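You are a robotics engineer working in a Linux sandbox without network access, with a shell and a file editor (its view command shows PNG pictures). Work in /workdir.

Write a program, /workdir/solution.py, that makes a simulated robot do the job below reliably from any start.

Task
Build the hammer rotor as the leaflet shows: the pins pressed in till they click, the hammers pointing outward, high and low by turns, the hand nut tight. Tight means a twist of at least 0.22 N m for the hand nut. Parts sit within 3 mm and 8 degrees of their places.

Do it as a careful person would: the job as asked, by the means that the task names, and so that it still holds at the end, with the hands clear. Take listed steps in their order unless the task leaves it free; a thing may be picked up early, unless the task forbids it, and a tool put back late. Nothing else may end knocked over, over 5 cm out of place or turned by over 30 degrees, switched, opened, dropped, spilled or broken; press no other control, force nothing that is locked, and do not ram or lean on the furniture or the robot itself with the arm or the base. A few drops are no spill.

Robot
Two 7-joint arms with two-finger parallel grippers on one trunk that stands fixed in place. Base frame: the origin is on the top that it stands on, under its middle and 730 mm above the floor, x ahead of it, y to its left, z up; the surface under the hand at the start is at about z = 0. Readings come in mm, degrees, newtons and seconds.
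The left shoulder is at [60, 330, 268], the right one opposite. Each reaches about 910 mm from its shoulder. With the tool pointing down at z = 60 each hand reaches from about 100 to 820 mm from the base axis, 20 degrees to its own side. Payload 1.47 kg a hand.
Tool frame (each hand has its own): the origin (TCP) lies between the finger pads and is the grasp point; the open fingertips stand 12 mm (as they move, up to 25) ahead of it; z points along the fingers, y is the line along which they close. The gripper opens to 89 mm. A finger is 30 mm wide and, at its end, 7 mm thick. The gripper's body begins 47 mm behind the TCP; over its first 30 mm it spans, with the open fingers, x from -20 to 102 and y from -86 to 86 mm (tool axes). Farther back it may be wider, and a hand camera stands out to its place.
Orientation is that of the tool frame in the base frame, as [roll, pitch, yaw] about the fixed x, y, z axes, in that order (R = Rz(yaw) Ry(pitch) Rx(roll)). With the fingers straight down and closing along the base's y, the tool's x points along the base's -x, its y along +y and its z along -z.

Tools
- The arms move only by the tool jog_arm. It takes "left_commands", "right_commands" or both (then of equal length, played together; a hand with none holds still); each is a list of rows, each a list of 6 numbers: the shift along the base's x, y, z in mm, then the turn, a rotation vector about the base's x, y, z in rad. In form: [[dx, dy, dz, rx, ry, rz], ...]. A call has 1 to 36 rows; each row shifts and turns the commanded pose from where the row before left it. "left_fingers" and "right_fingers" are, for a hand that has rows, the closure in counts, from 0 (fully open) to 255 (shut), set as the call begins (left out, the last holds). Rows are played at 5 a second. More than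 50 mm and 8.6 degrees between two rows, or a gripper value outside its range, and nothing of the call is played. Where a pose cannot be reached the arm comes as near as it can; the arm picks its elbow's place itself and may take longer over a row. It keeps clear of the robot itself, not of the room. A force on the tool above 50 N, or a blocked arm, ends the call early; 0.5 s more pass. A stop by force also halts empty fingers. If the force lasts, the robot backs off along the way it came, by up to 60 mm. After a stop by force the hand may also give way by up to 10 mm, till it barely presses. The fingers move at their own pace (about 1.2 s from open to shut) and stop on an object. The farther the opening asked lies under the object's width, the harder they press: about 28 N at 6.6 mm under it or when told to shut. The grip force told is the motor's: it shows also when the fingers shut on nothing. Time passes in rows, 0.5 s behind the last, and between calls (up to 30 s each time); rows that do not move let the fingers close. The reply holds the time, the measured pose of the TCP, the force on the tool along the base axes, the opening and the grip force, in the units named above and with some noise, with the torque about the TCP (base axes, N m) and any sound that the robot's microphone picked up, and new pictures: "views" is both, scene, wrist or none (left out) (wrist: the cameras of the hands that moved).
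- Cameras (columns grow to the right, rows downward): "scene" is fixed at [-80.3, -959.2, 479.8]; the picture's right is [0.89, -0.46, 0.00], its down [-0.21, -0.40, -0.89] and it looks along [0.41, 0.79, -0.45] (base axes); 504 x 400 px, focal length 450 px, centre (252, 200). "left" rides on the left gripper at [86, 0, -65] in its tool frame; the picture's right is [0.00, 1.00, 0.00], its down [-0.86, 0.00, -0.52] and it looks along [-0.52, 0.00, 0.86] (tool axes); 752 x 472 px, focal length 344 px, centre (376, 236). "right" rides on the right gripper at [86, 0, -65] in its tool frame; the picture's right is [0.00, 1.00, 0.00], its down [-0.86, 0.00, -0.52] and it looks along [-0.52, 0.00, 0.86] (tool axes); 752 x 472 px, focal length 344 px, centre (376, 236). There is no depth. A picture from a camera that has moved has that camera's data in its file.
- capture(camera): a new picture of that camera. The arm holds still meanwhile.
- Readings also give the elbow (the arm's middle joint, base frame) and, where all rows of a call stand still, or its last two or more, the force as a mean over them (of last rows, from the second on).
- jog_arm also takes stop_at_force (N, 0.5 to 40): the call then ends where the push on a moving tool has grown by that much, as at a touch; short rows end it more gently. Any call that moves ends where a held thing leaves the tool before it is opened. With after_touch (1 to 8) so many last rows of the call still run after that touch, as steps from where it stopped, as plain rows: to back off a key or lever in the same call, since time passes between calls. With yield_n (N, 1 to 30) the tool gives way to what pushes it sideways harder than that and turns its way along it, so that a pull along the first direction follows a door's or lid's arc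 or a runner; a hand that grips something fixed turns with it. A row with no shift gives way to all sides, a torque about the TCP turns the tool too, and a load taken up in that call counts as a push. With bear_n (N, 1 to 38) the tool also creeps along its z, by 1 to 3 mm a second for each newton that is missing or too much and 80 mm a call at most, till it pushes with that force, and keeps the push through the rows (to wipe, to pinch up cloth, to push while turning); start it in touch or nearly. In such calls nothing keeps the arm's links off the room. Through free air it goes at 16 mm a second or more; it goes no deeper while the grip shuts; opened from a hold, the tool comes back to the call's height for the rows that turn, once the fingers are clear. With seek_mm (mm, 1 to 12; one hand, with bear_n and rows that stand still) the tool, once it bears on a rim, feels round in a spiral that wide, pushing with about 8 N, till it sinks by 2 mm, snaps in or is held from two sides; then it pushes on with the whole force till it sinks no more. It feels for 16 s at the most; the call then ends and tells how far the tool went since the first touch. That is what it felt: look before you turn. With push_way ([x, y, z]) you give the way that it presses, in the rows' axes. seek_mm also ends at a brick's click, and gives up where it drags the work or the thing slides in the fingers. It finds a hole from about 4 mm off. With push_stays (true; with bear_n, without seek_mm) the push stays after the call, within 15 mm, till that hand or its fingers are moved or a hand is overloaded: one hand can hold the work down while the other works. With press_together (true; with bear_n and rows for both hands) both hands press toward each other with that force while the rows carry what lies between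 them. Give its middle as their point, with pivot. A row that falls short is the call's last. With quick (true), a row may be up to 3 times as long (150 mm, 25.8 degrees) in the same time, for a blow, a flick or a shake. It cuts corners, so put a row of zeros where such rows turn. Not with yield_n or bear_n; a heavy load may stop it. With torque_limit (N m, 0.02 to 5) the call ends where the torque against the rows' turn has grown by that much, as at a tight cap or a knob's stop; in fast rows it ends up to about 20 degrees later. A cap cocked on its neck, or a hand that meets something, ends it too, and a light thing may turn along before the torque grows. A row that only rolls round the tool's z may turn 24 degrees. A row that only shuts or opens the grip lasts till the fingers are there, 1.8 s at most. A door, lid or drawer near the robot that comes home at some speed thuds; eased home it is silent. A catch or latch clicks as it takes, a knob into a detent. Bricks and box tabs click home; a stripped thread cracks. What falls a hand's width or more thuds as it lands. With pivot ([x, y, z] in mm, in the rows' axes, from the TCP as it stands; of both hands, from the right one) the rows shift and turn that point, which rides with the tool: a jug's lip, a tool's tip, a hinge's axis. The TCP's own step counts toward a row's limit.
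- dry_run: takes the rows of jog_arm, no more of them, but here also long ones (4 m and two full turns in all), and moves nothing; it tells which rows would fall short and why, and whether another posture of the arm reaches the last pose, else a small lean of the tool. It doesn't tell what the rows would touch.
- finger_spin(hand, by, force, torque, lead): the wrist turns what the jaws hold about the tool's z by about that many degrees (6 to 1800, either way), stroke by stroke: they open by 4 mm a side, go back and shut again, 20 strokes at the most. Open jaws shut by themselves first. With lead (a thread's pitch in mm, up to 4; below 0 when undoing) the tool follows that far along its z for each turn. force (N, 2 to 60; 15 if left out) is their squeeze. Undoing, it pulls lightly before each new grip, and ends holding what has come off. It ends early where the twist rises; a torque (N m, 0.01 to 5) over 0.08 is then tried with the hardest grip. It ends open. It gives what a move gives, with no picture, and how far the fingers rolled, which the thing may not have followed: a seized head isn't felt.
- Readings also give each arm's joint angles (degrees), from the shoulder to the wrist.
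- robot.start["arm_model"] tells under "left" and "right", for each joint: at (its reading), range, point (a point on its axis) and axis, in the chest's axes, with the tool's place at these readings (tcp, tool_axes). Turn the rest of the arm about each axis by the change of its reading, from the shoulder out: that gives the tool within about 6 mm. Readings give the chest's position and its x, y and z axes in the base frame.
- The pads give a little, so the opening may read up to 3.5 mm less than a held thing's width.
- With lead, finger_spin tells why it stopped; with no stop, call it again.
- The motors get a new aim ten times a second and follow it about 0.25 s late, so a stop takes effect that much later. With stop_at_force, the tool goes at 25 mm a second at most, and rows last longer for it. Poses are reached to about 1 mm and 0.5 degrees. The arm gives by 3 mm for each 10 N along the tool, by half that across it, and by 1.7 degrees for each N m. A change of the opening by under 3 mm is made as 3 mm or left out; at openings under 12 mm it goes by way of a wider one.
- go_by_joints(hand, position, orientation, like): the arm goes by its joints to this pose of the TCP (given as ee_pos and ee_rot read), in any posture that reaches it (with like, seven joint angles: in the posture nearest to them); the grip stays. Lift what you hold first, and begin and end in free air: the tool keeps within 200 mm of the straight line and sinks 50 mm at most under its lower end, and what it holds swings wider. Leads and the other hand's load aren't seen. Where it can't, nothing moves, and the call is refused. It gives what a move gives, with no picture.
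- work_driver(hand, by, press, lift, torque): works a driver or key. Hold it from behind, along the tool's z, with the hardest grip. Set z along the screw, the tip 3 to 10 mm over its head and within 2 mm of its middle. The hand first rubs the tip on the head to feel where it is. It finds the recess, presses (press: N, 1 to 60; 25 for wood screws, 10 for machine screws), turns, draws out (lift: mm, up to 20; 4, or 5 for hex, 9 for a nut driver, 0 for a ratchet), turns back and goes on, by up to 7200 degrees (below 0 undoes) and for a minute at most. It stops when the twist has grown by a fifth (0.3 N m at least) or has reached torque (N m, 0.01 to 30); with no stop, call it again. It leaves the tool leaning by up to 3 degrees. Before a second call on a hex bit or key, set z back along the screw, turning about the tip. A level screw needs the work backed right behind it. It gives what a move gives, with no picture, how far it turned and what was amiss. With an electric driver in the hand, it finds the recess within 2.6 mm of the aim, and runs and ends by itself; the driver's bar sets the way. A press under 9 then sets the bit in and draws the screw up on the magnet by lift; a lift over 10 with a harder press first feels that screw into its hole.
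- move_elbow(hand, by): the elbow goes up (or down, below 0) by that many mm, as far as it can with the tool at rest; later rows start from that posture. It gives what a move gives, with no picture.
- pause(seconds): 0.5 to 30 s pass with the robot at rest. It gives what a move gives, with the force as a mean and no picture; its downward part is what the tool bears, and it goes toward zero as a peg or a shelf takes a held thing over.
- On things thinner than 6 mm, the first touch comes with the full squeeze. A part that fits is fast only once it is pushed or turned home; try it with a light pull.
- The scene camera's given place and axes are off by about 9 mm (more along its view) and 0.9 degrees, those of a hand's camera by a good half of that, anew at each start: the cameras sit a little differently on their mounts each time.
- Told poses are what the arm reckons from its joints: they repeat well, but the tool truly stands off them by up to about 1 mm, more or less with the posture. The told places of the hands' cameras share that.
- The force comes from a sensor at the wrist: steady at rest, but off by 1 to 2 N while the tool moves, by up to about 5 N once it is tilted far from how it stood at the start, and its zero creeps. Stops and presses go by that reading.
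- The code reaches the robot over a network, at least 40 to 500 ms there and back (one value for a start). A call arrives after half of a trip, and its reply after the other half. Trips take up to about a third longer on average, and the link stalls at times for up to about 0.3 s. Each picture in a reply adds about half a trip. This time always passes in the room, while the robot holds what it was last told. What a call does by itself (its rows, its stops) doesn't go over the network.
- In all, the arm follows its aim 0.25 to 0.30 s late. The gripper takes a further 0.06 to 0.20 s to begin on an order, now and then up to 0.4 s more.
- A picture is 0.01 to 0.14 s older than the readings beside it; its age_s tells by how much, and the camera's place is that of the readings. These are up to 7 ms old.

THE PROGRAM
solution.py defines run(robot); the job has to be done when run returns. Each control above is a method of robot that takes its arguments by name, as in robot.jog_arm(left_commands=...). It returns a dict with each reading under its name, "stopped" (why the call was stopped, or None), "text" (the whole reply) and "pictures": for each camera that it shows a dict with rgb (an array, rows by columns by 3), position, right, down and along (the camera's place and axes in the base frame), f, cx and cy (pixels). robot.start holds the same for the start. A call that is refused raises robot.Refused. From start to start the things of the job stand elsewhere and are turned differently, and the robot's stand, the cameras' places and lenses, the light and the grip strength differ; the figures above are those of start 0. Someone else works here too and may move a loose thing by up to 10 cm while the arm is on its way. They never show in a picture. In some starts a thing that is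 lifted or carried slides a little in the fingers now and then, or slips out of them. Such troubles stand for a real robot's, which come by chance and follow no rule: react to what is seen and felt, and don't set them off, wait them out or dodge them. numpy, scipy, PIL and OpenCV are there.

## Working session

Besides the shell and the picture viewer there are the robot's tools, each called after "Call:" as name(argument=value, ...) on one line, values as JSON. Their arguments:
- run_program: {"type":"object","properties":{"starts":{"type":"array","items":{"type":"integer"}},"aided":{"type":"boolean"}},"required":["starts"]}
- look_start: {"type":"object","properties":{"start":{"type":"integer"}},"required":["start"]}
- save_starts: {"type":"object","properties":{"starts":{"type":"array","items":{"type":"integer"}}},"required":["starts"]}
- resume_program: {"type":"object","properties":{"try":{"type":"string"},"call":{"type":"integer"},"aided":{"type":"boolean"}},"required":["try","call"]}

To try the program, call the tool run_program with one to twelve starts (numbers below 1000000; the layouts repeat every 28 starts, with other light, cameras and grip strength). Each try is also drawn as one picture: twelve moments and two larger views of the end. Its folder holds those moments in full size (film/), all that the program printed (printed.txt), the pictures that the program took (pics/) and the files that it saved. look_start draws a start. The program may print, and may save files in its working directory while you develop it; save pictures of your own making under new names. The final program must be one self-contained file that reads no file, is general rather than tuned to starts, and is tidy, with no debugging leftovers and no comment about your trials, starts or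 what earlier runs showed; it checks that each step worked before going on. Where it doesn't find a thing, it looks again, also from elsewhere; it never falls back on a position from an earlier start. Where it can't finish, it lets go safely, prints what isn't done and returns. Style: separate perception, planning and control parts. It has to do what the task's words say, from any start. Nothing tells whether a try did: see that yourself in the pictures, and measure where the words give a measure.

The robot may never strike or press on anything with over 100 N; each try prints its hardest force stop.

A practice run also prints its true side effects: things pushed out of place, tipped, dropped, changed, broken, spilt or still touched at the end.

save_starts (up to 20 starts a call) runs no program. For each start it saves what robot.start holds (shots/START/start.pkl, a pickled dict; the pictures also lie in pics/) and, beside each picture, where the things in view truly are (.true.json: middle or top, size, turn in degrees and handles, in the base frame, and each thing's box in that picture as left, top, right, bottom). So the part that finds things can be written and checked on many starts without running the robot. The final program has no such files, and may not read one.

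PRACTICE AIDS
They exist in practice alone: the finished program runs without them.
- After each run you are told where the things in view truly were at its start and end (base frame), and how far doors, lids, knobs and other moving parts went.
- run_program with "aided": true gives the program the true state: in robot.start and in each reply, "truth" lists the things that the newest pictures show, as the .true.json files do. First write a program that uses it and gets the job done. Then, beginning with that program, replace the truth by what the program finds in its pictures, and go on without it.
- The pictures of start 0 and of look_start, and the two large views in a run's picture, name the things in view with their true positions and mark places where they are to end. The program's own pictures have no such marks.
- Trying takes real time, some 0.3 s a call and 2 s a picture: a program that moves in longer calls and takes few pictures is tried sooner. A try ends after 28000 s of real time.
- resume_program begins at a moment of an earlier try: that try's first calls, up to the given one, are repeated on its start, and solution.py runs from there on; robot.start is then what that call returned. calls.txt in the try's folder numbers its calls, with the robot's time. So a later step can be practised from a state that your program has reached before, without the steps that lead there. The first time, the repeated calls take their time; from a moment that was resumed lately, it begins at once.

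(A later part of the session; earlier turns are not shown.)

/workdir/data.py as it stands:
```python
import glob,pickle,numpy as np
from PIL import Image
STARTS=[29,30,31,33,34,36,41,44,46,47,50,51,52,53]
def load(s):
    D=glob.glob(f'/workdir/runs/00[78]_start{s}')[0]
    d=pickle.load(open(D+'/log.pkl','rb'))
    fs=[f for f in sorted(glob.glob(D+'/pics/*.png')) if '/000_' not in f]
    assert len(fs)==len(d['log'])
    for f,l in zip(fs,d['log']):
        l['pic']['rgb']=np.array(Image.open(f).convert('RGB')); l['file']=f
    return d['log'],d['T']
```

```bash
cd /workdir; cat lg; cat mk.py; cat dev.py; cat p13.py; wc -l src/*; ./lg 055_start369 | head -80
```

```text
#!/bin/bash
# lg [run-prefix] : compact log of a run (default newest)
d=$(ls -d /workdir/runs/${1}* | tail -1)
sed -E "s/ cpu[0-9]+//; s/'(left|right)_commands': /\1 /; s/'(left|right)_fingers': /f/; s/jog_arm //; s/ q \[[^]]*\]//; s/'//g; s/, / /g" $d/log.txt
"""mk.py final | mk.py exp.py [run_folder call]  -> solution.py"""
import sys,glob,pickle
s=''.join(open(f).read() for f in sorted(glob.glob('/workdir/src/*.py')))
if sys.argv[1]!='final':
    st=arm=None; off=0
    if len(sys.argv)>2:
        R=pickle.load(open(glob.glob(f'/workdir/runs/{sys.argv[2]}*')[0]+'/rec.pkl','rb')); off=int(sys.argv[3])
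        r=[r for r in R['rec'] if r['n']<=off][-1]; st=r['state']; print('state',r['n'],r['tag']); arm=R['start']['arm_model']
        s=s.replace('robot.start["arm_model"]','ARM_MODEL')
    s+=open('/workdir/dbg.py').read()+'\nSTATE = %r\nARM_MODEL = %r\nOFFSET = %d\n'%(st,arm,off)+open(sys.argv[1]).read()
open('/workdir/solution.py','w').write(s); compile(s,'s','exec')
import glob,sys,time
from data import *
for f in sorted(glob.glob('/workdir/src/*.py')): exec(compile(open(f).read(),f,'exec'),globals())
np.set_printoptions(precision=2,suppress=True,linewidth=200)
def mkview(l,mounts):
    h=l['h']; r=l['read']
    return View(l['pic'],mounts[h],Pose(np.array(r[h+'_ee_pos']),Rotation.from_euler('xyz',r[h+'_ee_rot'],degrees=True).as_matrix()),r[h+'_grip_width'])
def draw(view,things,centre=None,r=100,size=400,blockers=(),gain=1.3):
    if centre is None: c=np.array([376,236]); w,h=376,236; k=size/752
    else: c=view.project(np.array(centre,float)).round(); w=h=r; k=size/(2*r)
    M=np.array([[k,0,-k*(c[0]-w)],[0,k,-k*(c[1]-h)]],float)
    im=cv2.warpAffine(np.clip(view.rgb*gain,0,255).astype('uint8'),M,(int(2*w*k),int(2*h*k)),flags=cv2.INTER_CUBIC)
    for t in things:
        _,px,_=view.outline(t.shape,t.pose,[b for b in blockers if b is not t])
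        for p in px@M[:,:2].T+M[:,2]: cv2.circle(im,tuple(np.round(p).astype(int).tolist()),1 if k>1.5 else 0,(0,255,0),-1)
    return im
def save(ims,cols,f='v/a.png'):
    ims=list(ims)
    while len(ims)%cols: ims.append(ims[0]*0)
    Image.fromarray(np.vstack([np.hstack(ims[i:i+cols]) for i in range(0,len(ims),cols)])).save('/workdir/'+f)
def loadcal(s):
    import os
    L,T=load(s); M={h:Mount() for h in('left','right')}
    for l in L: l['v']=mkview(l,M)
    f=f'/workdir/v/cal{s}.pkl'
    if os.path.exists(f):
        for h,(p,R,k) in pickle.load(open(f,'rb')).items(): M[h].error=Pose(p,R); M[h].known=k
    else:
        for h in M:
            ls=[l for l in L if l['tag']=='calib' and l['h']==h]
            t=[t for t in ls[-1]['truth'] if t['name']=='rotor hub'][0]
            ls=[l for l in ls if l['truth'][0]['centre']==t['centre']]
            g=upright(*t['centre'][:2],0,t['yaw'])
            ls+=[l for l in L if l['tag']=='survey' and l['h']==h and l['truth'][0]['centre']==t['centre'] and len(l['v'].outline(HUB,g)[0])>220 and hub_in_view(l['v'],g).quality>.6]
            t0=time.time(); p=calibrate([l['v'] for l in ls],upright(*t['centre'][:2],0,t['yaw']))
            if p is None: print(s,h,len(ls),M[h].error.p,np.degrees(rotvec_of(M[h].error.R)),None if p is None else (p.p[:2]-t['centre'][:2],round(wrap(p.yaw-t['yaw']),2),np.array([judge([l['v']],HUB,p).quality for l in ls])),round(time.time()-t0,1))
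        pickle.dump({h:(M[h].error.p,M[h].error.R,M[h].known) for h in M},open(f,'wb'))
    return L,T
SH={'hammer pin':PIN,'long spacer':LONG,'short spacer':SHORT,'mill hammer':HAMMER,'rotor disc':DISC,'rotor washer':WASHER,'hand nut':NUT,'rotor hub':HUB}
def world(s):
    N={v.name:v for v in globals().values() if isinstance(v,Shape)}
    return [Thing(N[n],Pose(p,R)) for n,p,R in pickle.load(open(f'/workdir/v/world{s}.pkl','rb'))]
def loadrun(prefix,which=None):
    D=sorted(glob.glob(f'/workdir/runs/{prefix}*'))[-1]
    R=pickle.load(open(D+'/rec.pkl','rb'))['rec']; V=[r for r in R if r['tag']=='view']
    fs=[f for f in sorted(glob.glob(D+'/pics/*.png') or glob.glob(D.replace('/runs/','/keep/')+'/*.png'),key=lambda f:int(f.split('/')[-1].split('_')[0])) if '/000_' not in f][-len(V):]
    N={v.name:v for v in globals().values() if isinstance(v,Shape)}
    P=lambda p,R: Pose(np.array(p),np.array(R)); t=lambda x: Thing(N[x[0]],P(*x[1:]))
    M={h:Mount() for h in('left','right')}
    for h in M: p,Rm,k,*_=R[-1]['state']['hands'][h]; M[h].error=P(p,Rm); M[h].known=k
    out={}
    for r,f in zip(V,fs):
        if which is not None and r['n'] not in which: continue
        r['pic']['rgb']=np.array(Image.open(f).convert('RGB')); v=View(r['pic'],M[r['side']],Pose(*r['tool']),r['opening']); d=r['state']
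        v.side=r['side']; v.file=f; v.rgb=r['pic']['rgb']; v.truth=r.get('truth'); v.parts=[t(x) for x in d['parts']]; v.fixtures=[t(x) for x in d['fixtures']]
        v.rotor=Thing(Group('rotor',[t(x) for x in d['members']]),P(*d['rotor'][1:])) if d['rotor'] else None
        l=d['hands'][v.side][4]; v.load=l and Thing(N[l[0]],v.tool@P(*l[1:])); v.things=[x for x in v.parts+v.fixtures[3:]+[v.rotor,v.load] if x]
        out[r['n']]=v
    return out
class FakeRobot:
    Refused=RuntimeError
    def __init__(s,start): s.start=start
def loadjob(prefix,call):
    """Job with the state that a run had at that call."""
    D=sorted(glob.glob(f'/workdir/runs/{prefix}*'))[-1]
    R=pickle.load(open(D+'/rec.pkl','rb')); r=[r for r in R['rec'] if r['n']<=call][-1]
    src=open('/workdir/dbg.py').read(); g=globals()
    g['_SHAPES']={v.name:v for v in list(g.values()) if isinstance(v,Shape)}
    exec(src[src.index('class _Bare'):src.index('_REC = []')],g)
    job=Job(FakeRobot(R['start'])); restore(job,r['state'])
    for h in job.hands: h.aim=h.pose=rest_pose(h.kinematics)
    return job
def main(job):
    w, crew = job.world, job.crew; R, L = job.hands; foot = np.array([60., 330, 0])
    rng = np.random.default_rng(int(abs(R.pose.p.sum() + L.pose.p.sum()) * 10))
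    job.persist("first look", job.lookout.get_bearings)
    seat = next(s for s in job.seats if s.shape is SHORT)
    def nearest():
        return min(w.loose(SHORT), key=lambda p: length(p.pose.p - foot))
    def step(seat):
        for _ in range(4):
            part = nearest()
            say = f'  r {length((part.pose.p - foot)[:2]):.0f} b {heading(part.pose.p - foot):.0f} tilt {part.pose.tilt:.0f}'
            if plan := job.go_to_part(seat, [part]):
                hand, took, grasp, suits = plan
                print(say, 'grasp', hand.side, round(grasp.tool.tilt), took is part)
                if job.take(hand, took, grasp):
                    job.set_down(hand, seat)
                    if took is part: return
            else:
                ok = job.push_free(part)
                raise Mishap(f'{say} pushed {ok} by {[h.side for h in job.hands if not h.parked]}')
        raise Mishap('loop')
    def plant():
        for b in rng.permutation(np.arange(-80, 81, 10)):
            spot = foot + 142 * level(b)
            if not all(w.table.is_bare(foot + r * level(b), 11) for r in (105, 120, 142)) or w.floor_gap(Thing(SHORT, upright(*spot[:2], 8))) < 2: continue
            if not R.load:
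                for part in w.loose(SHORT):
                    g = next((g for h, g in plan_fetch(w, [R], part, seat) if part.pose.tilt < 5 and crew.go(R, g.hover, g.opening, g.in_and_out)), None)
                    if g and job.take(R, part, g): break
            for yaw in (b, b + 180, b + 90, b - 90):
                tool = upright(*spot[:2], 5, yaw + 0); tool = Pose(tool.p, about_z(yaw) @ FINGERS_DOWN); tool = tool.shifted(-tool.R @ R.load.pose.p)
                if w.floor_gap(Thing(hand_shape(32), tool)) > 0 and gap(Thing(hand_shape(32), tool), w.obstacles()) > 3 and crew.go(R, tool.raised(LIFT), onward=[tool]):
                    R.feel_to(tool.raised(-4), 4, 12); release(R, 40)
                    goal = rng.uniform(77, 90)
                    for spin, lean in ((90, 35), (270, 35), (90, 30), (270, 30)):
                        Rm = about_z(b) @ about_y(lean) @ about_z(spin) @ FINGERS_DOWN
                        a = Pose(foot + 163 * level(b) - 24.6 * Rm[:, 2], Rm); a = a.raised(3 - lowest(hand_shape(0), a))
                        if w.floor_gap(Thing(hand_shape(0), a)) < 1: continue
                        e = a.shifted((goal + 14 - 163) * level(b))
                        if crew.go(L, drawn_back(a), 0, [a]):
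                            L.feel_to(a, 5); L.feel_to(e, 6, 12); L.move(drawn_back(L.aim))
                            print('planted b', b, 'goal', round(goal)); return
                    print('placed only', b); return
    try:
        for h in job.hands: crew.unwind(h)
        job.persist('A', step, seat)
        for k in range(2):
            with suppress(Mishap):
                plant()
            job.recover(seat)
            job.persist(f'B{k}', step, seat)
        print('all done')
    except Mishap as m:
        print(m)
    job.clear_hands()
    17 src/00_head.py
   304 src/10_geometry.py
    87 src/15_shapes.py
   253 src/20_perception.py
   598 src/25_find.py
   679 src/30_planning.py
   326 src/40_control.py
   419 src/50_job.py
  2683 total
1 t2 {right 5} [229.0 -692.3 369.8] [179.9 0.1 179.8] F [-0.6 0.1 -0.2] T [-0.01 -0.1 0.0] w 88.8 0.0 ez565  | 
2 t5 go_by_joints {hand: right} [249.5 -600.3 370.3] [179.9 0.0 -54.8] F [0.1 -0.2 -0.2] T [0.02 0.01 0.0] w 88.8 0.1 ez551  | 
3 t6 {left 3} [462.2 26.9 369.6] [-180.0 0.0 -180.0] F [0.0 0.0 0.2] T [-0.01 -0.01 -0.02] w 88.8 0.1 ez554  | 
4 t10 go_by_joints {hand: left} [248.9 600.4 370.4] [179.8 0.0 54.9] F [-0.2 0.2 -0.1] T [-0.03 -0.03 -0.01] w 88.8 0.0 ez550  | 
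6 t13 {right 9 f255} [274.6 -589.9 347.4] [179.9 -21.9 0.2] F [-0.3 0.2 -0.2] T [-0.03 -0.08 -0.02] w 0.0 22.4 ez526  | 
7 t14 {right 1 views: wrist} [274.6 -589.9 347.5] [179.9 -21.9 0.2] F [-0.3 0.0 -0.2] T [-0.01 -0.06 0.0] w 0.0 21.8 ez526  | 
9 t17 {right 6 f255} [444.3 -519.5 347.7] [-180.0 -21.9 -0.1] F [-0.4 -0.1 -0.1] T [0.01 -0.08 0.0] w 0.0 22.4 ez556  | 
10 t18 {right 1 views: wrist} [444.1 -519.5 347.5] [-180.0 -21.9 -0.1] F [-0.3 -0.3 -0.2] T [0.04 -0.07 0.01] w 0.0 22.4 ez556  | 
12 t21 {right 8 f255} [274.5 -330.1 346.6] [-179.8 -22.1 -0.2] F [-0.1 -0.3 -0.6] T [0.04 -0.06 0.02] w 0.0 22.1 ez388  | 
13 t22 {right 1 views: wrist} [274.7 -330.3 347.1] [-179.8 -22.0 -0.2] F [-0.2 -0.2 -0.4] T [0.04 -0.05 0.01] w 0.0 21.9 ez389  | 
15 t25 {right 6 f255} [444.3 -260.1 348.1] [-179.8 -22.0 -0.3] F [-0.2 0.0 -0.3] T [0.01 -0.07 -0.01] w 0.0 22.5 ez509  | 
16 t26 {right 1 views: wrist} [444.2 -260.1 348.1] [-179.8 -22.0 -0.3] F [-0.5 0.0 -0.4] T [0.01 -0.1 -0.01] w 0.0 22.7 ez509  | 
18 t29 {right 9 f255} [597.3 -115.3 375.0] [179.9 0.0 -59.9] F [-0.1 0.0 -0.1] T [0.0 -0.03 -0.01] w 0.0 22.2 ez489  | 
19 t30 {right 1 views: wrist} [597.3 -115.5 375.0] [180.0 0.0 -59.9] F [-0.3 0.0 -0.4] T [0.0 -0.04 0.0] w 0.0 22.5 ez489  | 
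21 t32 {right 6 f255} [575.3 -79.2 347.3] [-179.7 -22.2 -90.0] F [0.1 0.0 0.0] T [0.01 0.02 -0.02] w 0.0 22.4 ez441  | 
22 t34 {right 1 views: wrist} [575.3 -79.4 347.5] [-179.8 -22.1 -89.9] F [0.2 -0.1 0.1] T [0.01 0.02 -0.02] w 0.0 21.8 ez441  | 
24 t38 {right 13 f255} [434.1 -60.4 347.8] [179.7 -22.1 0.3] F [-0.1 0.0 -0.2] T [0.0 -0.03 -0.01] w 0.0 22.4 ez537  | 
25 t39 {right 1 views: wrist} [434.3 -60.3 347.8] [179.7 -22.0 0.2] F [-0.3 0.0 -0.2] T [0.0 -0.07 -0.01] w 0.0 22.5 ez536  | 
27 t41 {right 6 f255} [234.7 -90.7 347.6] [179.8 -22.1 0.3] F [-0.1 0.1 0.1] T [-0.01 -0.01 -0.01] w 0.0 22.2 ez429  | 
28 t42 {right 1 views: wrist} [234.6 -90.5 347.7] [179.8 -22.0 0.3] F [-0.1 0.2 0.2] T [-0.02 -0.02 -0.01] w 0.0 22.3 ez430  | 
29 t44 move_elbow {hand: right by: 73.25943154652282} [234.9 -90.3 347.5] [179.8 -22.0 0.3] F [0.0 -0.2 0.0] T [0.04 0.0 0.0] w 0.0 21.7 ez498  | 
31 t48 {right 14} [248.8 -600.1 370.0] [180.0 0.3 -55.0] F [-0.3 0.5 0.0] T [-0.06 -0.04 -0.01] w 0.0 21.8 ez484  | 
33 t51 {left 9 f255} [275.2 589.5 348.0] [-179.8 -22.1 0.0] F [0.3 0.2 -0.4] T [-0.03 0.0 -0.02] w 0.0 20.7 ez524  | 
34 t52 {left 1 views: wrist} [275.2 589.6 348.0] [-179.8 -22.0 0.1] F [0.4 0.2 -0.4] T [-0.04 0.02 -0.02] w 0.0 20.5 ez524  | 
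36 t55 {left 6 f255} [445.2 519.4 347.2] [-179.8 -22.0 0.1] F [0.2 0.5 -0.7] T [-0.07 -0.01 -0.04] w 0.0 20.0 ez556  | 
37 t56 {left 1 views: wrist} [444.8 519.6 347.2] [-179.8 -22.0 0.1] F [0.3 0.4 -0.6] T [-0.06 0.01 -0.03] w 0.0 20.4 ez556  | 
39 t59 {left 8 f255} [274.4 330.1 347.0] [-179.9 -22.2 -0.1] F [0.4 0.3 -0.5] T [-0.05 0.02 -0.02] w 0.0 20.8 ez388  | 
40 t60 {left 1 views: wrist} [274.6 330.1 347.4] [180.0 -22.1 -0.1] F [0.4 0.4 -0.6] T [-0.04 0.01 -0.03] w 0.0 20.1 ez387  | 
42 t62 {left 6 f255} [444.9 260.2 347.9] [179.9 -21.8 0.0] F [0.2 0.2 -0.4] T [-0.03 0.0 -0.01] w 0.0 20.6 ez511  | 
43 t63 {left 1 views: wrist} [444.9 260.2 347.6] [179.9 -21.8 0.0] F [0.2 0.3 -0.5] T [-0.03 -0.01 -0.02] w 0.0 20.4 ez511  | 
45 t67 {left 9 f255} [596.9 114.7 374.1] [-180.0 0.2 60.0] F [-0.2 0.3 0.3] T [-0.05 -0.02 -0.01] w 0.0 20.3 ez487  | 
46 t68 {left 1 views: wrist} [596.9 115.2 374.6] [179.9 0.2 60.0] F [-0.2 0.3 0.1] T [-0.05 -0.03 0.0] w 0.0 20.4 ez487  | 
48 t70 {left 6 f255} [574.3 79.5 347.5] [179.8 -22.0 90.1] F [-0.5 0.8 -0.6] T [-0.07 -0.07 -0.03] w 0.0 20.1 ez442  | 
49 t71 {left 1 views: wrist} [574.3 79.5 347.6] [179.8 -21.9 90.1] F [-0.6 0.9 -0.6] T [-0.08 -0.07 -0.03] w 0.0 20.7 ez441  | 
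51 t75 {left 13 f255} [434.5 60.7 348.0] [-179.9 -22.1 -0.1] F [0.6 0.3 -0.7] T [-0.05 0.03 -0.02] w 0.0 21.2 ez535  | 
52 t76 {left 1 views: wrist} [434.5 60.7 347.9] [-179.9 -22.1 0.0] F [0.5 0.3 -0.8] T [-0.04 0.02 -0.03] w 0.0 20.7 ez535  | 
54 t79 {left 6 f255} [234.7 90.2 347.3] [-180.0 -22.2 0.0] F [0.3 0.1 -0.4] T [-0.02 0.01 0.0] w 0.0 21.0 ez425  | 
55 t80 {left 1 views: wrist} [234.7 90.1 347.3] [-180.0 -22.1 0.0] F [0.3 0.2 -0.4] T [-0.03 0.0 -0.02] w 0.0 20.6 ez425  | 
  # find_hub [ 334.91 -292.59    0.  ]
56 t90 move_elbow {hand: left by: 78.14112482782775} [234.8 90.2 347.5] [-180.0 -22.1 0.0] F [0.5 0.2 -0.4] T [-0.03 0.04 -0.03] w 0.0 20.4 ez498  | 
58 t95 {left 23 f255} [256.7 -224.3 277.1] [179.8 0.0 -174.9] F [-0.4 0.3 -0.1] T [-0.06 -0.07 -0.01] w 0.0 19.9 ez516  | 
59 t96 {left 1 views: wrist} [256.7 -224.1 277.3] [179.8 0.1 -174.9] F [-0.5 0.3 -0.1] T [-0.05 -0.08 -0.01] w 0.0 20.6 ez517  | 
61 t104 {left 33 f255} [416.5 -227.6 277.9] [-179.8 0.2 84.9] F [-0.4 0.3 0.1] T [-0.04 -0.07 -0.01] w 0.0 20.9 ez432  | 
62 t106 {left 1 views: wrist} [416.2 -227.7 277.7] [-179.8 0.2 84.9] F [-0.4 0.3 -0.1] T [-0.05 -0.07 -0.01] w 0.0 20.2 ez432  | 
64 t114 {left 36 f255} [301.9 -328.2 169.5] [-179.9 0.1 154.7] F [-0.3 0.5 0.5] T [-0.07 -0.05 -0.01] w 0.0 20.8 ez378  | 
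65 t116 {left 1 f255} [299.8 -329.1 168.9] [-180.0 0.0 154.9] F [-0.4 0.3 -0.2] T [-0.06 -0.05 0.0] w 0.0 20.6 ez376  | 
66 t117 {left 1 views: wrist} [300.2 -329.1 169.4] [-179.9 0.0 154.9] F [0.0 0.3 -0.1] T [-0.05 0.0 0.0] w 0.0 21.0 ez376  | 
68 t122 {left 19 f255} [385.0 -287.6 169.7] [179.9 -0.1 -64.7] F [-0.1 0.3 -0.1] T [-0.05 -0.03 0.0] w 0.0 20.9 ez390  | 
69 t123 {left 1 views: wrist} [385.0 -287.7 169.5] [179.9 -0.1 -64.7] F [-0.2 0.2 0.1] T [-0.04 -0.04 0.0] w 0.0 20.9 ez390  | 
71 t128 {left 16 f255} [305.3 -252.4 169.6] [179.9 0.2 55.2] F [-0.2 0.1 0.0] T [-0.01 -0.04 -0.01] w 0.0 20.5 ez474  | 
72 t129 {left 1 views: wrist} [305.3 -252.5 169.5] [179.9 0.2 55.1] F [-0.2 0.1 0.0] T [-0.03 -0.05 0.0] w 0.0 20.2 ez475  | 
  # calibrate 5 [ 1.9 -2.2  0. ] [0.  0.  0.1] [-2.11 -3.01 10.91] [0.77 0.69 0.82 0.71 0.75]
74 t135 {left 22} [248.8 599.8 368.6] [-179.9 0.2 55.1] F [0.0 0.1 0.0] T [-0.02 -0.03 0.0] w 0.0 20.9 ez368  | 
76 t140 {right 21 f255} [388.8 -205.8 278.0] [-179.8 -0.2 105.1] F [-0.2 -0.2 -0.1] T [0.04 -0.04 -0.01] w 0.0 22.2 ez490  | 
77 t141 {right 1 views: wrist} [388.8 -205.9 277.9] [-179.9 -0.2 105.0] F [-0.1 -0.2 -0.4] T [0.03 -0.03 -0.01] w 0.0 21.7 ez490  | 
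79 t146 {right 16 f255} [387.3 -386.4 278.0] [-179.9 0.1 -15.2] F [-0.1 -0.4 -0.5] T [0.07 -0.02 -0.01] w 0.0 22.5 ez509  | 
80 t147 {right 1 views: wrist} [387.2 -386.2 277.8] [-179.9 0.1 -15.1] F [-0.2 -0.3 -0.4] T [0.05 -0.03 -0.01] w 0.0 22.2 ez509  | 
82 t153 {right 20 f255} [292.4 -318.0 169.2] [179.8 0.0 135.2] F [0.2 -0.4 -0.3] T [0.05 0.03 -0.01] w 0.0 22.0 ez338  | 
83 t154 {right 1 views: wrist} [292.5 -318.2 169.4] [179.8 0.0 135.1] F [0.2 -0.2 -0.3] T [0.03 0.02 -0.01] w 0.0 22.1 ez338  | 
84 t156 move_elbow {hand: right by: 152.72585556794382} [292.4 -317.3 170.2] [179.8 0.0 135.0] F [0.0 0.0 -0.5] T [0.0 0.0 -0.01] w 0.0 21.9 ez486  | 
86 t160 {right 16 f255} [340.6 -245.0 169.6] [-179.9 0.2 14.7] F [0.2 -0.2 -0.3] T [0.02 0.02 0.0] w 0.0 22.4 ez544  | 
87 t161 {right 1 views: wrist} [340.5 -245.1 169.6] [-179.9 0.2 14.8] F [0.3 -0.3 -0.4] T [0.04 0.03 -0.01] w 0.0 21.8 ez544  | 
89 t166 {right 16 f255} [379.6 -323.6 169.3] [180.0 0.0 -104.9] F [0.0 -0.2 -0.3] T [0.03 -0.01 -0.01] w 0.0 22.1 ez550  | 
90 t167 {right 1 views: wrist} [379.5 -323.6 169.3] [180.0 0.0 -104.9] F [-0.1 -0.2 -0.4] T [0.03 -0.01 -0.02] w 0.0 22.6 ez550  | 
  # calibrate 5 [-1.9 -0.1  0. ] [ 0.   0.  -0.3] [-2.96 -1.51 -0.22] [0.68 0.59 0.65 0.56 0.56]
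  # track rotor [1.2 0.5 0. ] [0.  0.  0.3] q0.52 n967 TRUE-est [-0.2 -0.6  0. ] y-178.0 T0
  # find_rotor [1.2 0.5 0. ] [0.  0.  0.3] q0.52 n967
  # parts hamme 254,-659,19 q0.60; hamme 245,-604,19 q0.59; hamme 236,-549,19 q0.58; hamme 226,-494,19 q0.53; hand  434,-640,16 q0.71; long  416,155,23 q0.84; long  504,74,23 q0.77; long  504,-10,23 q0.67; long  339,-94,9 T90 q0.61; pin 450,135,43 q0.50; pin 450,79,43 q0.50; pin 450,-34,43 q0.40; pin 451,23,43 q0.40; rotor 344,-451,20 q0.54; short 226,155,13 q0.74; short 269,180,8 T25 q0.72; short 179,-63,5 q0.64; short 210,88,10 T41 q0.57; washe 360,-627,17 q0.78;
  # fixtures [(board [366.0 51.0 0.0] 0) (sockets [366.0 51.0 0.0] 0) (board [328.0 -561.0 0.0] 10) (rails [328.0 -561.0 0.0] 10) (pedestal [328.0 -561.0 0.0] 10) (leaflet [569.0 -261.0 0.0] 1)]
== mark 90 done first look wall225
91 t200 {right 9} [378.5 -324.2 370.5] [-179.9 0.1 -104.8] F [0.2 -0.3 -0.5] T [0.05 0.03 -0.01] w 0.0 22.2 ez542  | 
92 t203 go_by_joints {hand: right} [249.3 -601.4 370.3] [180.0 -0.2 -54.9] F [0.1 -0.2 -0.3] T [0.03 0.02 -0.01] w 0.0 22.0 ez551  | 
93 t206 go_by_joints {hand: left} [249.5 600.6 369.6] [-180.0 0.2 54.9] F [-0.1 0.3 0.2] T [-0.04 -0.02 0.02] w 0.0 20.9 ez552  | 
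95 t212 {right 21 f153} [225.0 155.0 105.4] [-179.9 0.2 74.0] F [0.0 -0.3 -0.5] T [0.04 -0.01 -0.02] w 35.9 0.1 ez460  | 
  # plan lower spacer 2 right [226. 155.  13.] T0 direct lean0 [ 0.    0.   22.18] cost0.0
##   r 241 b -47 tilt 0 grasp right 0 True
96 t213 {right 1 views: wrist} [225.2 155.2 105.9] [-179.9 0.2 74.0] F [0.2 -0.2 -0.5] T [0.04 0.02 -0.01] w 35.9 0.1 ez460  | 
  # track short spacer [ 0.4 -1.3  0. ] [ 0.  0. -0.] q0.85 n65 TRUE-est [-1.   0.2  0. ] y64.0 T0
97 t217 {right 18 stop_at_force: 6} [224.8 154.0 35.6] [-179.9 0.2 74.0] F [0.0 -0.5 -0.7] T [0.06 0.01 -0.01] w 35.9 0.1 ez443  | 
98 t219 {right 1 f255} [224.7 153.8 35.4] [180.0 0.2 74.0] F [0.1 -0.5 -0.6] T [0.07 0.02 -0.01] w 19.5 27.7 ez443  | 
```

```bash
cd /workdir; cat src/40_control.py
```

```text
# ======================================================================================
# Control: moving the hands, and the skills that work by touch
# ======================================================================================

TIGHT = 0.22


class Mishap(Exception):
    """A step did not go as meant; it may be tried again."""


class Hand:
    """One arm with its gripper and camera. aim is the commanded pose, pose the measured one."""

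    def __init__(self, robot, side):
        self.robot, self.side = robot, side
        chest = Pose(np.array(robot.start["chest position"]), np.array(robot.start["chest axes"]).T)
        self.kinematics = Kinematics(robot.start["arm_model"][side], chest)
        self.mount = Mount()
        self.load, self.load_width = None, 0.0
        self.parked = self.heard_click = False
        self.read(robot.start)
        self.aim = self.pose

    def read(self, reply):
        self.pose = Pose(np.array(reply[f"{self.side}_ee_pos"], float),
                         Rotation.from_euler("xyz", reply[f"{self.side}_ee_rot"], degrees=True).as_matrix())
        self.angles = np.array(reply[f"{self.side}_joint angles"])
        self.elbow = np.array(reply[f"{self.side}_elbow"])
        self.upward_force, self.twist = reply[f"{self.side}_force"][2], reply[f"{self.side}_torque"][2]
        self.opening = reply[f"{self.side}_grip_width"]
        self.grips = self.opening > 2 and reply[f"{self.side}_finger_force"] > 5
        self.stopped = reply["stopped"]
        self.heard_click |= any(sound in reply["text"].partition("heard:")[2] for sound in ("snap", "click"))
        if self.opening < 2:
            self.load = None

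    def ask(self, control, **arguments):
        try:
            return getattr(self.robot, control)(**arguments)
        except self.robot.Refused as refusal:
            raise Mishap(f"the robot refused a move: {refusal}") from refusal

    def jog(self, rows, opening=None, **options):
        if opening is not None:
            options[f"{self.side}_fingers"] = round(255 * (1 - min(max(opening / WIDEST, 0), 1)))
        reply = self.ask("jog_arm", **{f"{self.side}_commands": rows}, **options)
        self.read(reply)
        return reply

    def rows(self, poses):
        return [twist_between(a, b).tolist() for a, b in zip([self.aim] + poses, poses)]

    def play(self, poses, opening=None, strained=False, **options):
        """Moves through the poses, one a row; returns whether it got to their end without a stop.

        A strained hand holds on to something that bends the arm, so that its reading tells nothing of its aim.
        """
        self.parked = False
        for first in range(0, len(poses), 36):
            batch = poses[first:first + 36]
            way = unit(batch[-1].p - self.aim.p)
            self.jog(self.rows(batch), opening, **options)
            self.aim = batch[-1]
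            if self.stopped:
                on_line = self.aim.shifted(way * (way @ (self.pose.p - self.aim.p)))
                self.aim = self.pose if "the measured one" in self.stopped else on_line
            if "bear_n" in options:
                self.aim = self.pose if self.stopped else self.aim.at_height(self.pose.p[2])
            elif not strained and abs(self.upward_force) < 8:
                self.follow_reading(0.0 if self.stopped else 0.4)
            if self.stopped:
                return False
        return True

    def follow_reading(self, trust):
        """Draws the reckoned aim toward the measured pose, wholly where the arm fell short of it."""
        miss = twist_between(self.aim, self.pose)
        short = length(miss[:3]) > 3 or length(miss[3:]) > 0.03
        self.aim = self.aim.twisted(miss * (1.0 if short else trust))

    def can_play(self, poses, onward=()):
        """Asks the robot whether the arm can follow the poses, and go on to the onward ones."""
        sparse = poses[::-(len(poses) // (35 - len(onward)) + 1)][::-1] + list(onward)
        return "fall short" not in self.ask("dry_run", **{f"{self.side}_commands": self.rows(sparse)})["text"]

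    def move(self, goal, step=25.0, **options):
        return self.play(line(self.aim, goal, step), **options)

    def feel_to(self, goal, force, speed=20.0):
        """Moves until the push has grown by that force; returns whether it touched something."""
        return not self.move(goal, max(speed / 5, length(goal.p - self.aim.p) / 35), stop_at_force=force)

    def above(self, tool):
        return self.pose.p[2] - tool.p[2]

    def set_opening(self, opening):
        self.jog([[0.0] * 6], opening)

    def look(self):
        reply = self.jog([[0.0] * 6], views="wrist")
        return View(reply["pictures"][self.side], self.mount, self.pose, self.opening)

    def held(self):
        """The load in the base frame, as a list of one thing or none."""
        return [Thing(self.load.shape, self.pose @ self.load.pose)] if self.load else []

    def holds(self, *shapes):
        return bool(self.load) and self.load.shape in shapes

    def elbow_drift(self):
        """How far the elbow has drifted to a side and so lies lower than the plans assume."""
        return self.kinematics.elbow(self.pose)[2] - self.elbow[2]

    def raise_elbow(self):
        if (drift := self.elbow_drift()) > 70:
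            with suppress(Mishap):
                self.read(self.ask("move_elbow", hand=self.side, by=float(drift - 10)))

    def rests(self, aside):
        """Whether the arm is parked with its shoulder turned about so far aside."""
        return self.parked and abs(self.angles[0] - rest_posture(self.kinematics, aside)[0]) < 15

    def go_by_joints(self, goal, like):
        """Goes to a pose in free air, and into the posture nearest to those joint angles."""
        self.read(self.ask("go_by_joints", hand=self.side, position=goal.p.tolist(), like=like.tolist(),
                           orientation=Rotation.from_matrix(goal.R).as_euler("xyz", degrees=True).tolist()))
        self.aim = goal
        self.follow_reading(0.3)


class Crew:
    """Both hands. One works at a time, on planned routes, while the other rests out of its way."""

    def __init__(self, robot):
        self.hands = [Hand(robot, side) for side in ("right", "left")]
        self.world = World([hand.kinematics.shoulder for hand in self.hands])

    def nearest_first(self, point):
        return sorted(self.hands, key=lambda hand: hand.kinematics.radius(point) + 80 * hand.parked)

    def other(self, hand):
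        return next(other for other in self.hands if other is not hand)

    def unwind(self, hand, aside=0):
        """Lifts the hand over everything and brings its arm into a resting posture."""
        rest = rest_pose(hand.kinematics)
        if not hand.parked:
            hand.move(hand.aim.at_height(rest.p[2]))
        with suppress(Mishap):
            hand.go_by_joints(rest, rest_posture(hand.kinematics, aside))
            hand.parked = True

    def playable_route(self, hand, goal, opening, onward):
        shape = hand_shape(hand.opening if opening is None else opening, hand.load)
        ways = routes(self.world, hand.kinematics, hand.aim, goal, shape)
        return next((poses for poses in ways if hand.can_play(poses, onward)), None)

    def travel(self, hand, goal, opening=None, onward=()):
        """Takes the hand to the goal; False if there is no way there, or on to the onward poses.

        Where the way is barred, the arm tries from a fresh posture, and then with the other arm giving way.
        """
        hand.raise_elbow()
        if hand.elbow_drift() > 130 and not hand.load:
            self.unwind(hand)
        poses = self.playable_route(hand, goal, opening, onward)
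        for arm, aside in ((hand, 0), (self.other(hand), GIVE_WAY)):
            if poses is None and (arm is hand or arm.parked) and not (arm.load or arm.rests(aside)):
                self.unwind(arm, aside)
                poses = self.playable_route(hand, goal, opening, onward)
        if poses and (not hand.play(poses, opening) or length(hand.pose.p - goal.p) > 5):
            raise Mishap(f"the {hand.side} arm did not arrive: {hand.stopped or 'it fell short'}")
        return bool(poses)

    def park(self, hand):
        if not hand.parked and not self.travel(hand, rest_pose(hand.kinematics)):
            raise Mishap(f"the {hand.side} arm has no way to its resting place")
        hand.parked = True

    def go(self, hand, goal, opening=None, onward=()):
        """Like travel, once the other arm is out of the way."""
        self.park(self.other(hand))
        return self.travel(hand, goal, opening, onward)

    def look_from(self, hand, poses):
        """A view from each of the poses that the arm can get to."""
        return [hand.look() for pose in poses if self.go(hand, pose, None if hand.load else 0)]


def reach_in(hand, tool):
    """Feels its way to a tool pose with the fingers open."""
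    if hand.feel_to(tool, 6):
        if length(hand.pose.p - tool.p) > 2.5:
            raise Mishap("the fingers met something on their way in")
        hand.move(hand.aim.raised(FLOOR_ROOM))


def close_on(hand, width):
    """Closes the fingers on a thing of that width."""
    opening = hand.opening
    hand.set_opening(0)
    if not width - 3.5 < (found := hand.opening) < width + 2:
        hand.set_opening(opening)
        raise Mishap(f"the fingers closed to {found:.0f} mm instead of {width:.0f} mm")


def release(hand, back):
    """Opens the fingers a little and draws them back along the tool by so far."""
    hand.load = None
    hand.set_opening(max(hand.opening, hand.load_width) + 10)
    hand.move(drawn_back(hand.aim, back), 15)


def back_off(hand):
    """Lets go of anything but a load, and lifts the hand clear of the work."""
    if hand.grips and not hand.load:
        hand.set_opening(hand.opening + 10)
    if hand.pose.p[2] < (height := overhead(hand_shape(hand.opening, hand.load), hand.pose)):
        hand.feel_to(hand.aim.at_height(height), 15, 25)


def touch_down(hand, tool, force):
    """Lowers the load to a tool pose until it touches, the last bit gently; a spacer slides that bit by itself."""
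    if hand.holds(SHORT, LONG):
        hand.feel_to(tool.raised(1.5), force, 12)
    elif hand.above(tool) < 4 or not hand.feel_to(tool.raised(3), force, 12):
        hand.feel_to(tool.raised(-6), force, 6)


def peck(hand, tool, entry):
    """Tries the places round a tool pose, one by one, until the load passes the entry so far above it."""
    for shift in circle(2.5, 6)[0]:
        hand.move(hand.aim.at_height(tool.p[2] + entry + 4))
        hand.move(tool.shifted(shift).raised(entry + 4))
        touch_down(hand, tool.shifted(shift), 5)
        if not hand.load or hand.heard_click or hand.above(tool) < entry - 3:
            return


def lower_onto(hand, tool, entry, enough, aside=0.0):
    """Lowers the load past an entry so far above, and aside of, the tool pose.

    Returns whether it has clicked or rests near enough to that pose.
    """
    def sticks_above(height):
        return hand.load and not hand.heard_click and hand.above(tool) > height

    hand.heard_click = False
    may_pivot = tool.tilt > 30 or hand.holds(SHORT, LONG, WASHER)
    if hand.feel_to(tool.shifted(aside).raised(entry + 5), 6, 25) and sticks_above(entry + 8):
        return False
    if sticks_above(0):
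        touch_down(hand, tool, 5 if may_pivot else 7)
    if may_pivot and sticks_above(max(enough, entry - 4)):
        peck(hand, tool, entry)
    elif sticks_above(min(enough, 2.5)):
        touch_down(hand, tool, 10)
        if sticks_above(max(enough, entry - 4)):
            hand.play([hand.aim] * 2, bear_n=8, seek_mm=4, push_way=[0, 0, -1])
    if sticks_above(enough) and hand.above(tool) < entry - 3:
        touch_down(hand, hand.aim.at_height(tool.p[2]), 9)
    return hand.heard_click or (hand.above(tool) < enough and bool(hand.stopped or hand.above(tool) > -4.5))


def twist_in(hand, centre, ends, forces):
    """Bears on a pin with each force until it clicks; turning it to and fro keeps it from jamming."""
    turns = [0, 0, *ends, 0]
    angles = [0, 0] + [angle for a, b in zip(turns, turns[1:])
                       for angle in np.linspace(a, b, int(abs(b - a) / 5) + 2)[1:]]
    for force in forces:
        if not hand.heard_click:
            hand.play([turned(hand.aim, centre, angle) for angle in angles], bear_n=force, push_way=[0, 0, -1])


def screwed(tool, angle):
    """The tool pose after a clockwise turn that follows the nut's thread."""
    return tool @ upright(0, 0, NUT_PITCH * angle / 360, angle)


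def turn_tight(hand, tool, idle_force, idle_twist):
    """Turns a nut that resists in small steps, bearing on it to keep the hub still; returns the twist withstood."""
    twists, withstood, depth = [], 0.0, 0.0
    for angle in range(3, 49, 3):
        missing = 3 + angle / 8 - (hand.upward_force - idle_force)
        depth = min(depth + np.clip(missing / 4, -0.5, 1.0), 5.0)
        poses = [tool @ upright(0, 0, depth, step) for step in (angle - 1.5, angle, angle, angle)]
        if not hand.play(poses, strained=True):
            break
        twists.append(hand.twist - idle_twist)
        if len(twists) >= 3:
            withstood = max(withstood, np.median(twists[-3:]))
            if withstood > 1.4 * TIGHT or (len(twists) > 4 and withstood < 0.35 * TIGHT):
                break
    return withstood


def screw_down(hand, stroke, travel):
    """Runs the nut between the open fingers down by up to so far, stroke by stroke; returns the twist withstood."""
    def rolls(tool, first, last):
        return [screwed(tool, angle) for angle in np.linspace(first, last, math.ceil(abs(last - first) / 22) + 1)]

    tool = hand.aim
    end, resists, twists = tool.p[2] - travel, False, [0.0]
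    while True:
        idle = hand.upward_force, hand.twist
        close_on(hand, GRIPS[NUT][0])
        if resists:
            twist = turn_tight(hand, tool, *idle)
            angle, resists = wrap(tool.yaw - hand.aim.yaw), twist > 0.5 * TIGHT
            twists += [twist] * int(resists)
        else:
            angle, wrist = stroke, hand.angles[6]
            if not hand.play(rolls(tool, 0, stroke), strained=True, torque_limit=0.5 * TIGHT):
                rolled = abs(hand.angles[6] - wrist)
                angle = rolled + wrap(tool.yaw - hand.pose.yaw - rolled)
            resists = bool(hand.stopped) or hand.twist - idle[1] > 0.5 * TIGHT
        hand.set_opening(GRIPS[NUT][0] + 10)
        tool = tool.raised(-NUT_PITCH * max(angle, 20) / 360)
        if max(twists) > 1.3 * TIGHT or len(twists) > 3 or tool.p[2] < end:
            return max(twists)
        if not hand.play([pose.at_height(tool.p[2]) for pose in rolls(tool, angle, 0)], strained=True):
            raise Mishap(f"the hand was stopped at the nut: {hand.stopped}")
```

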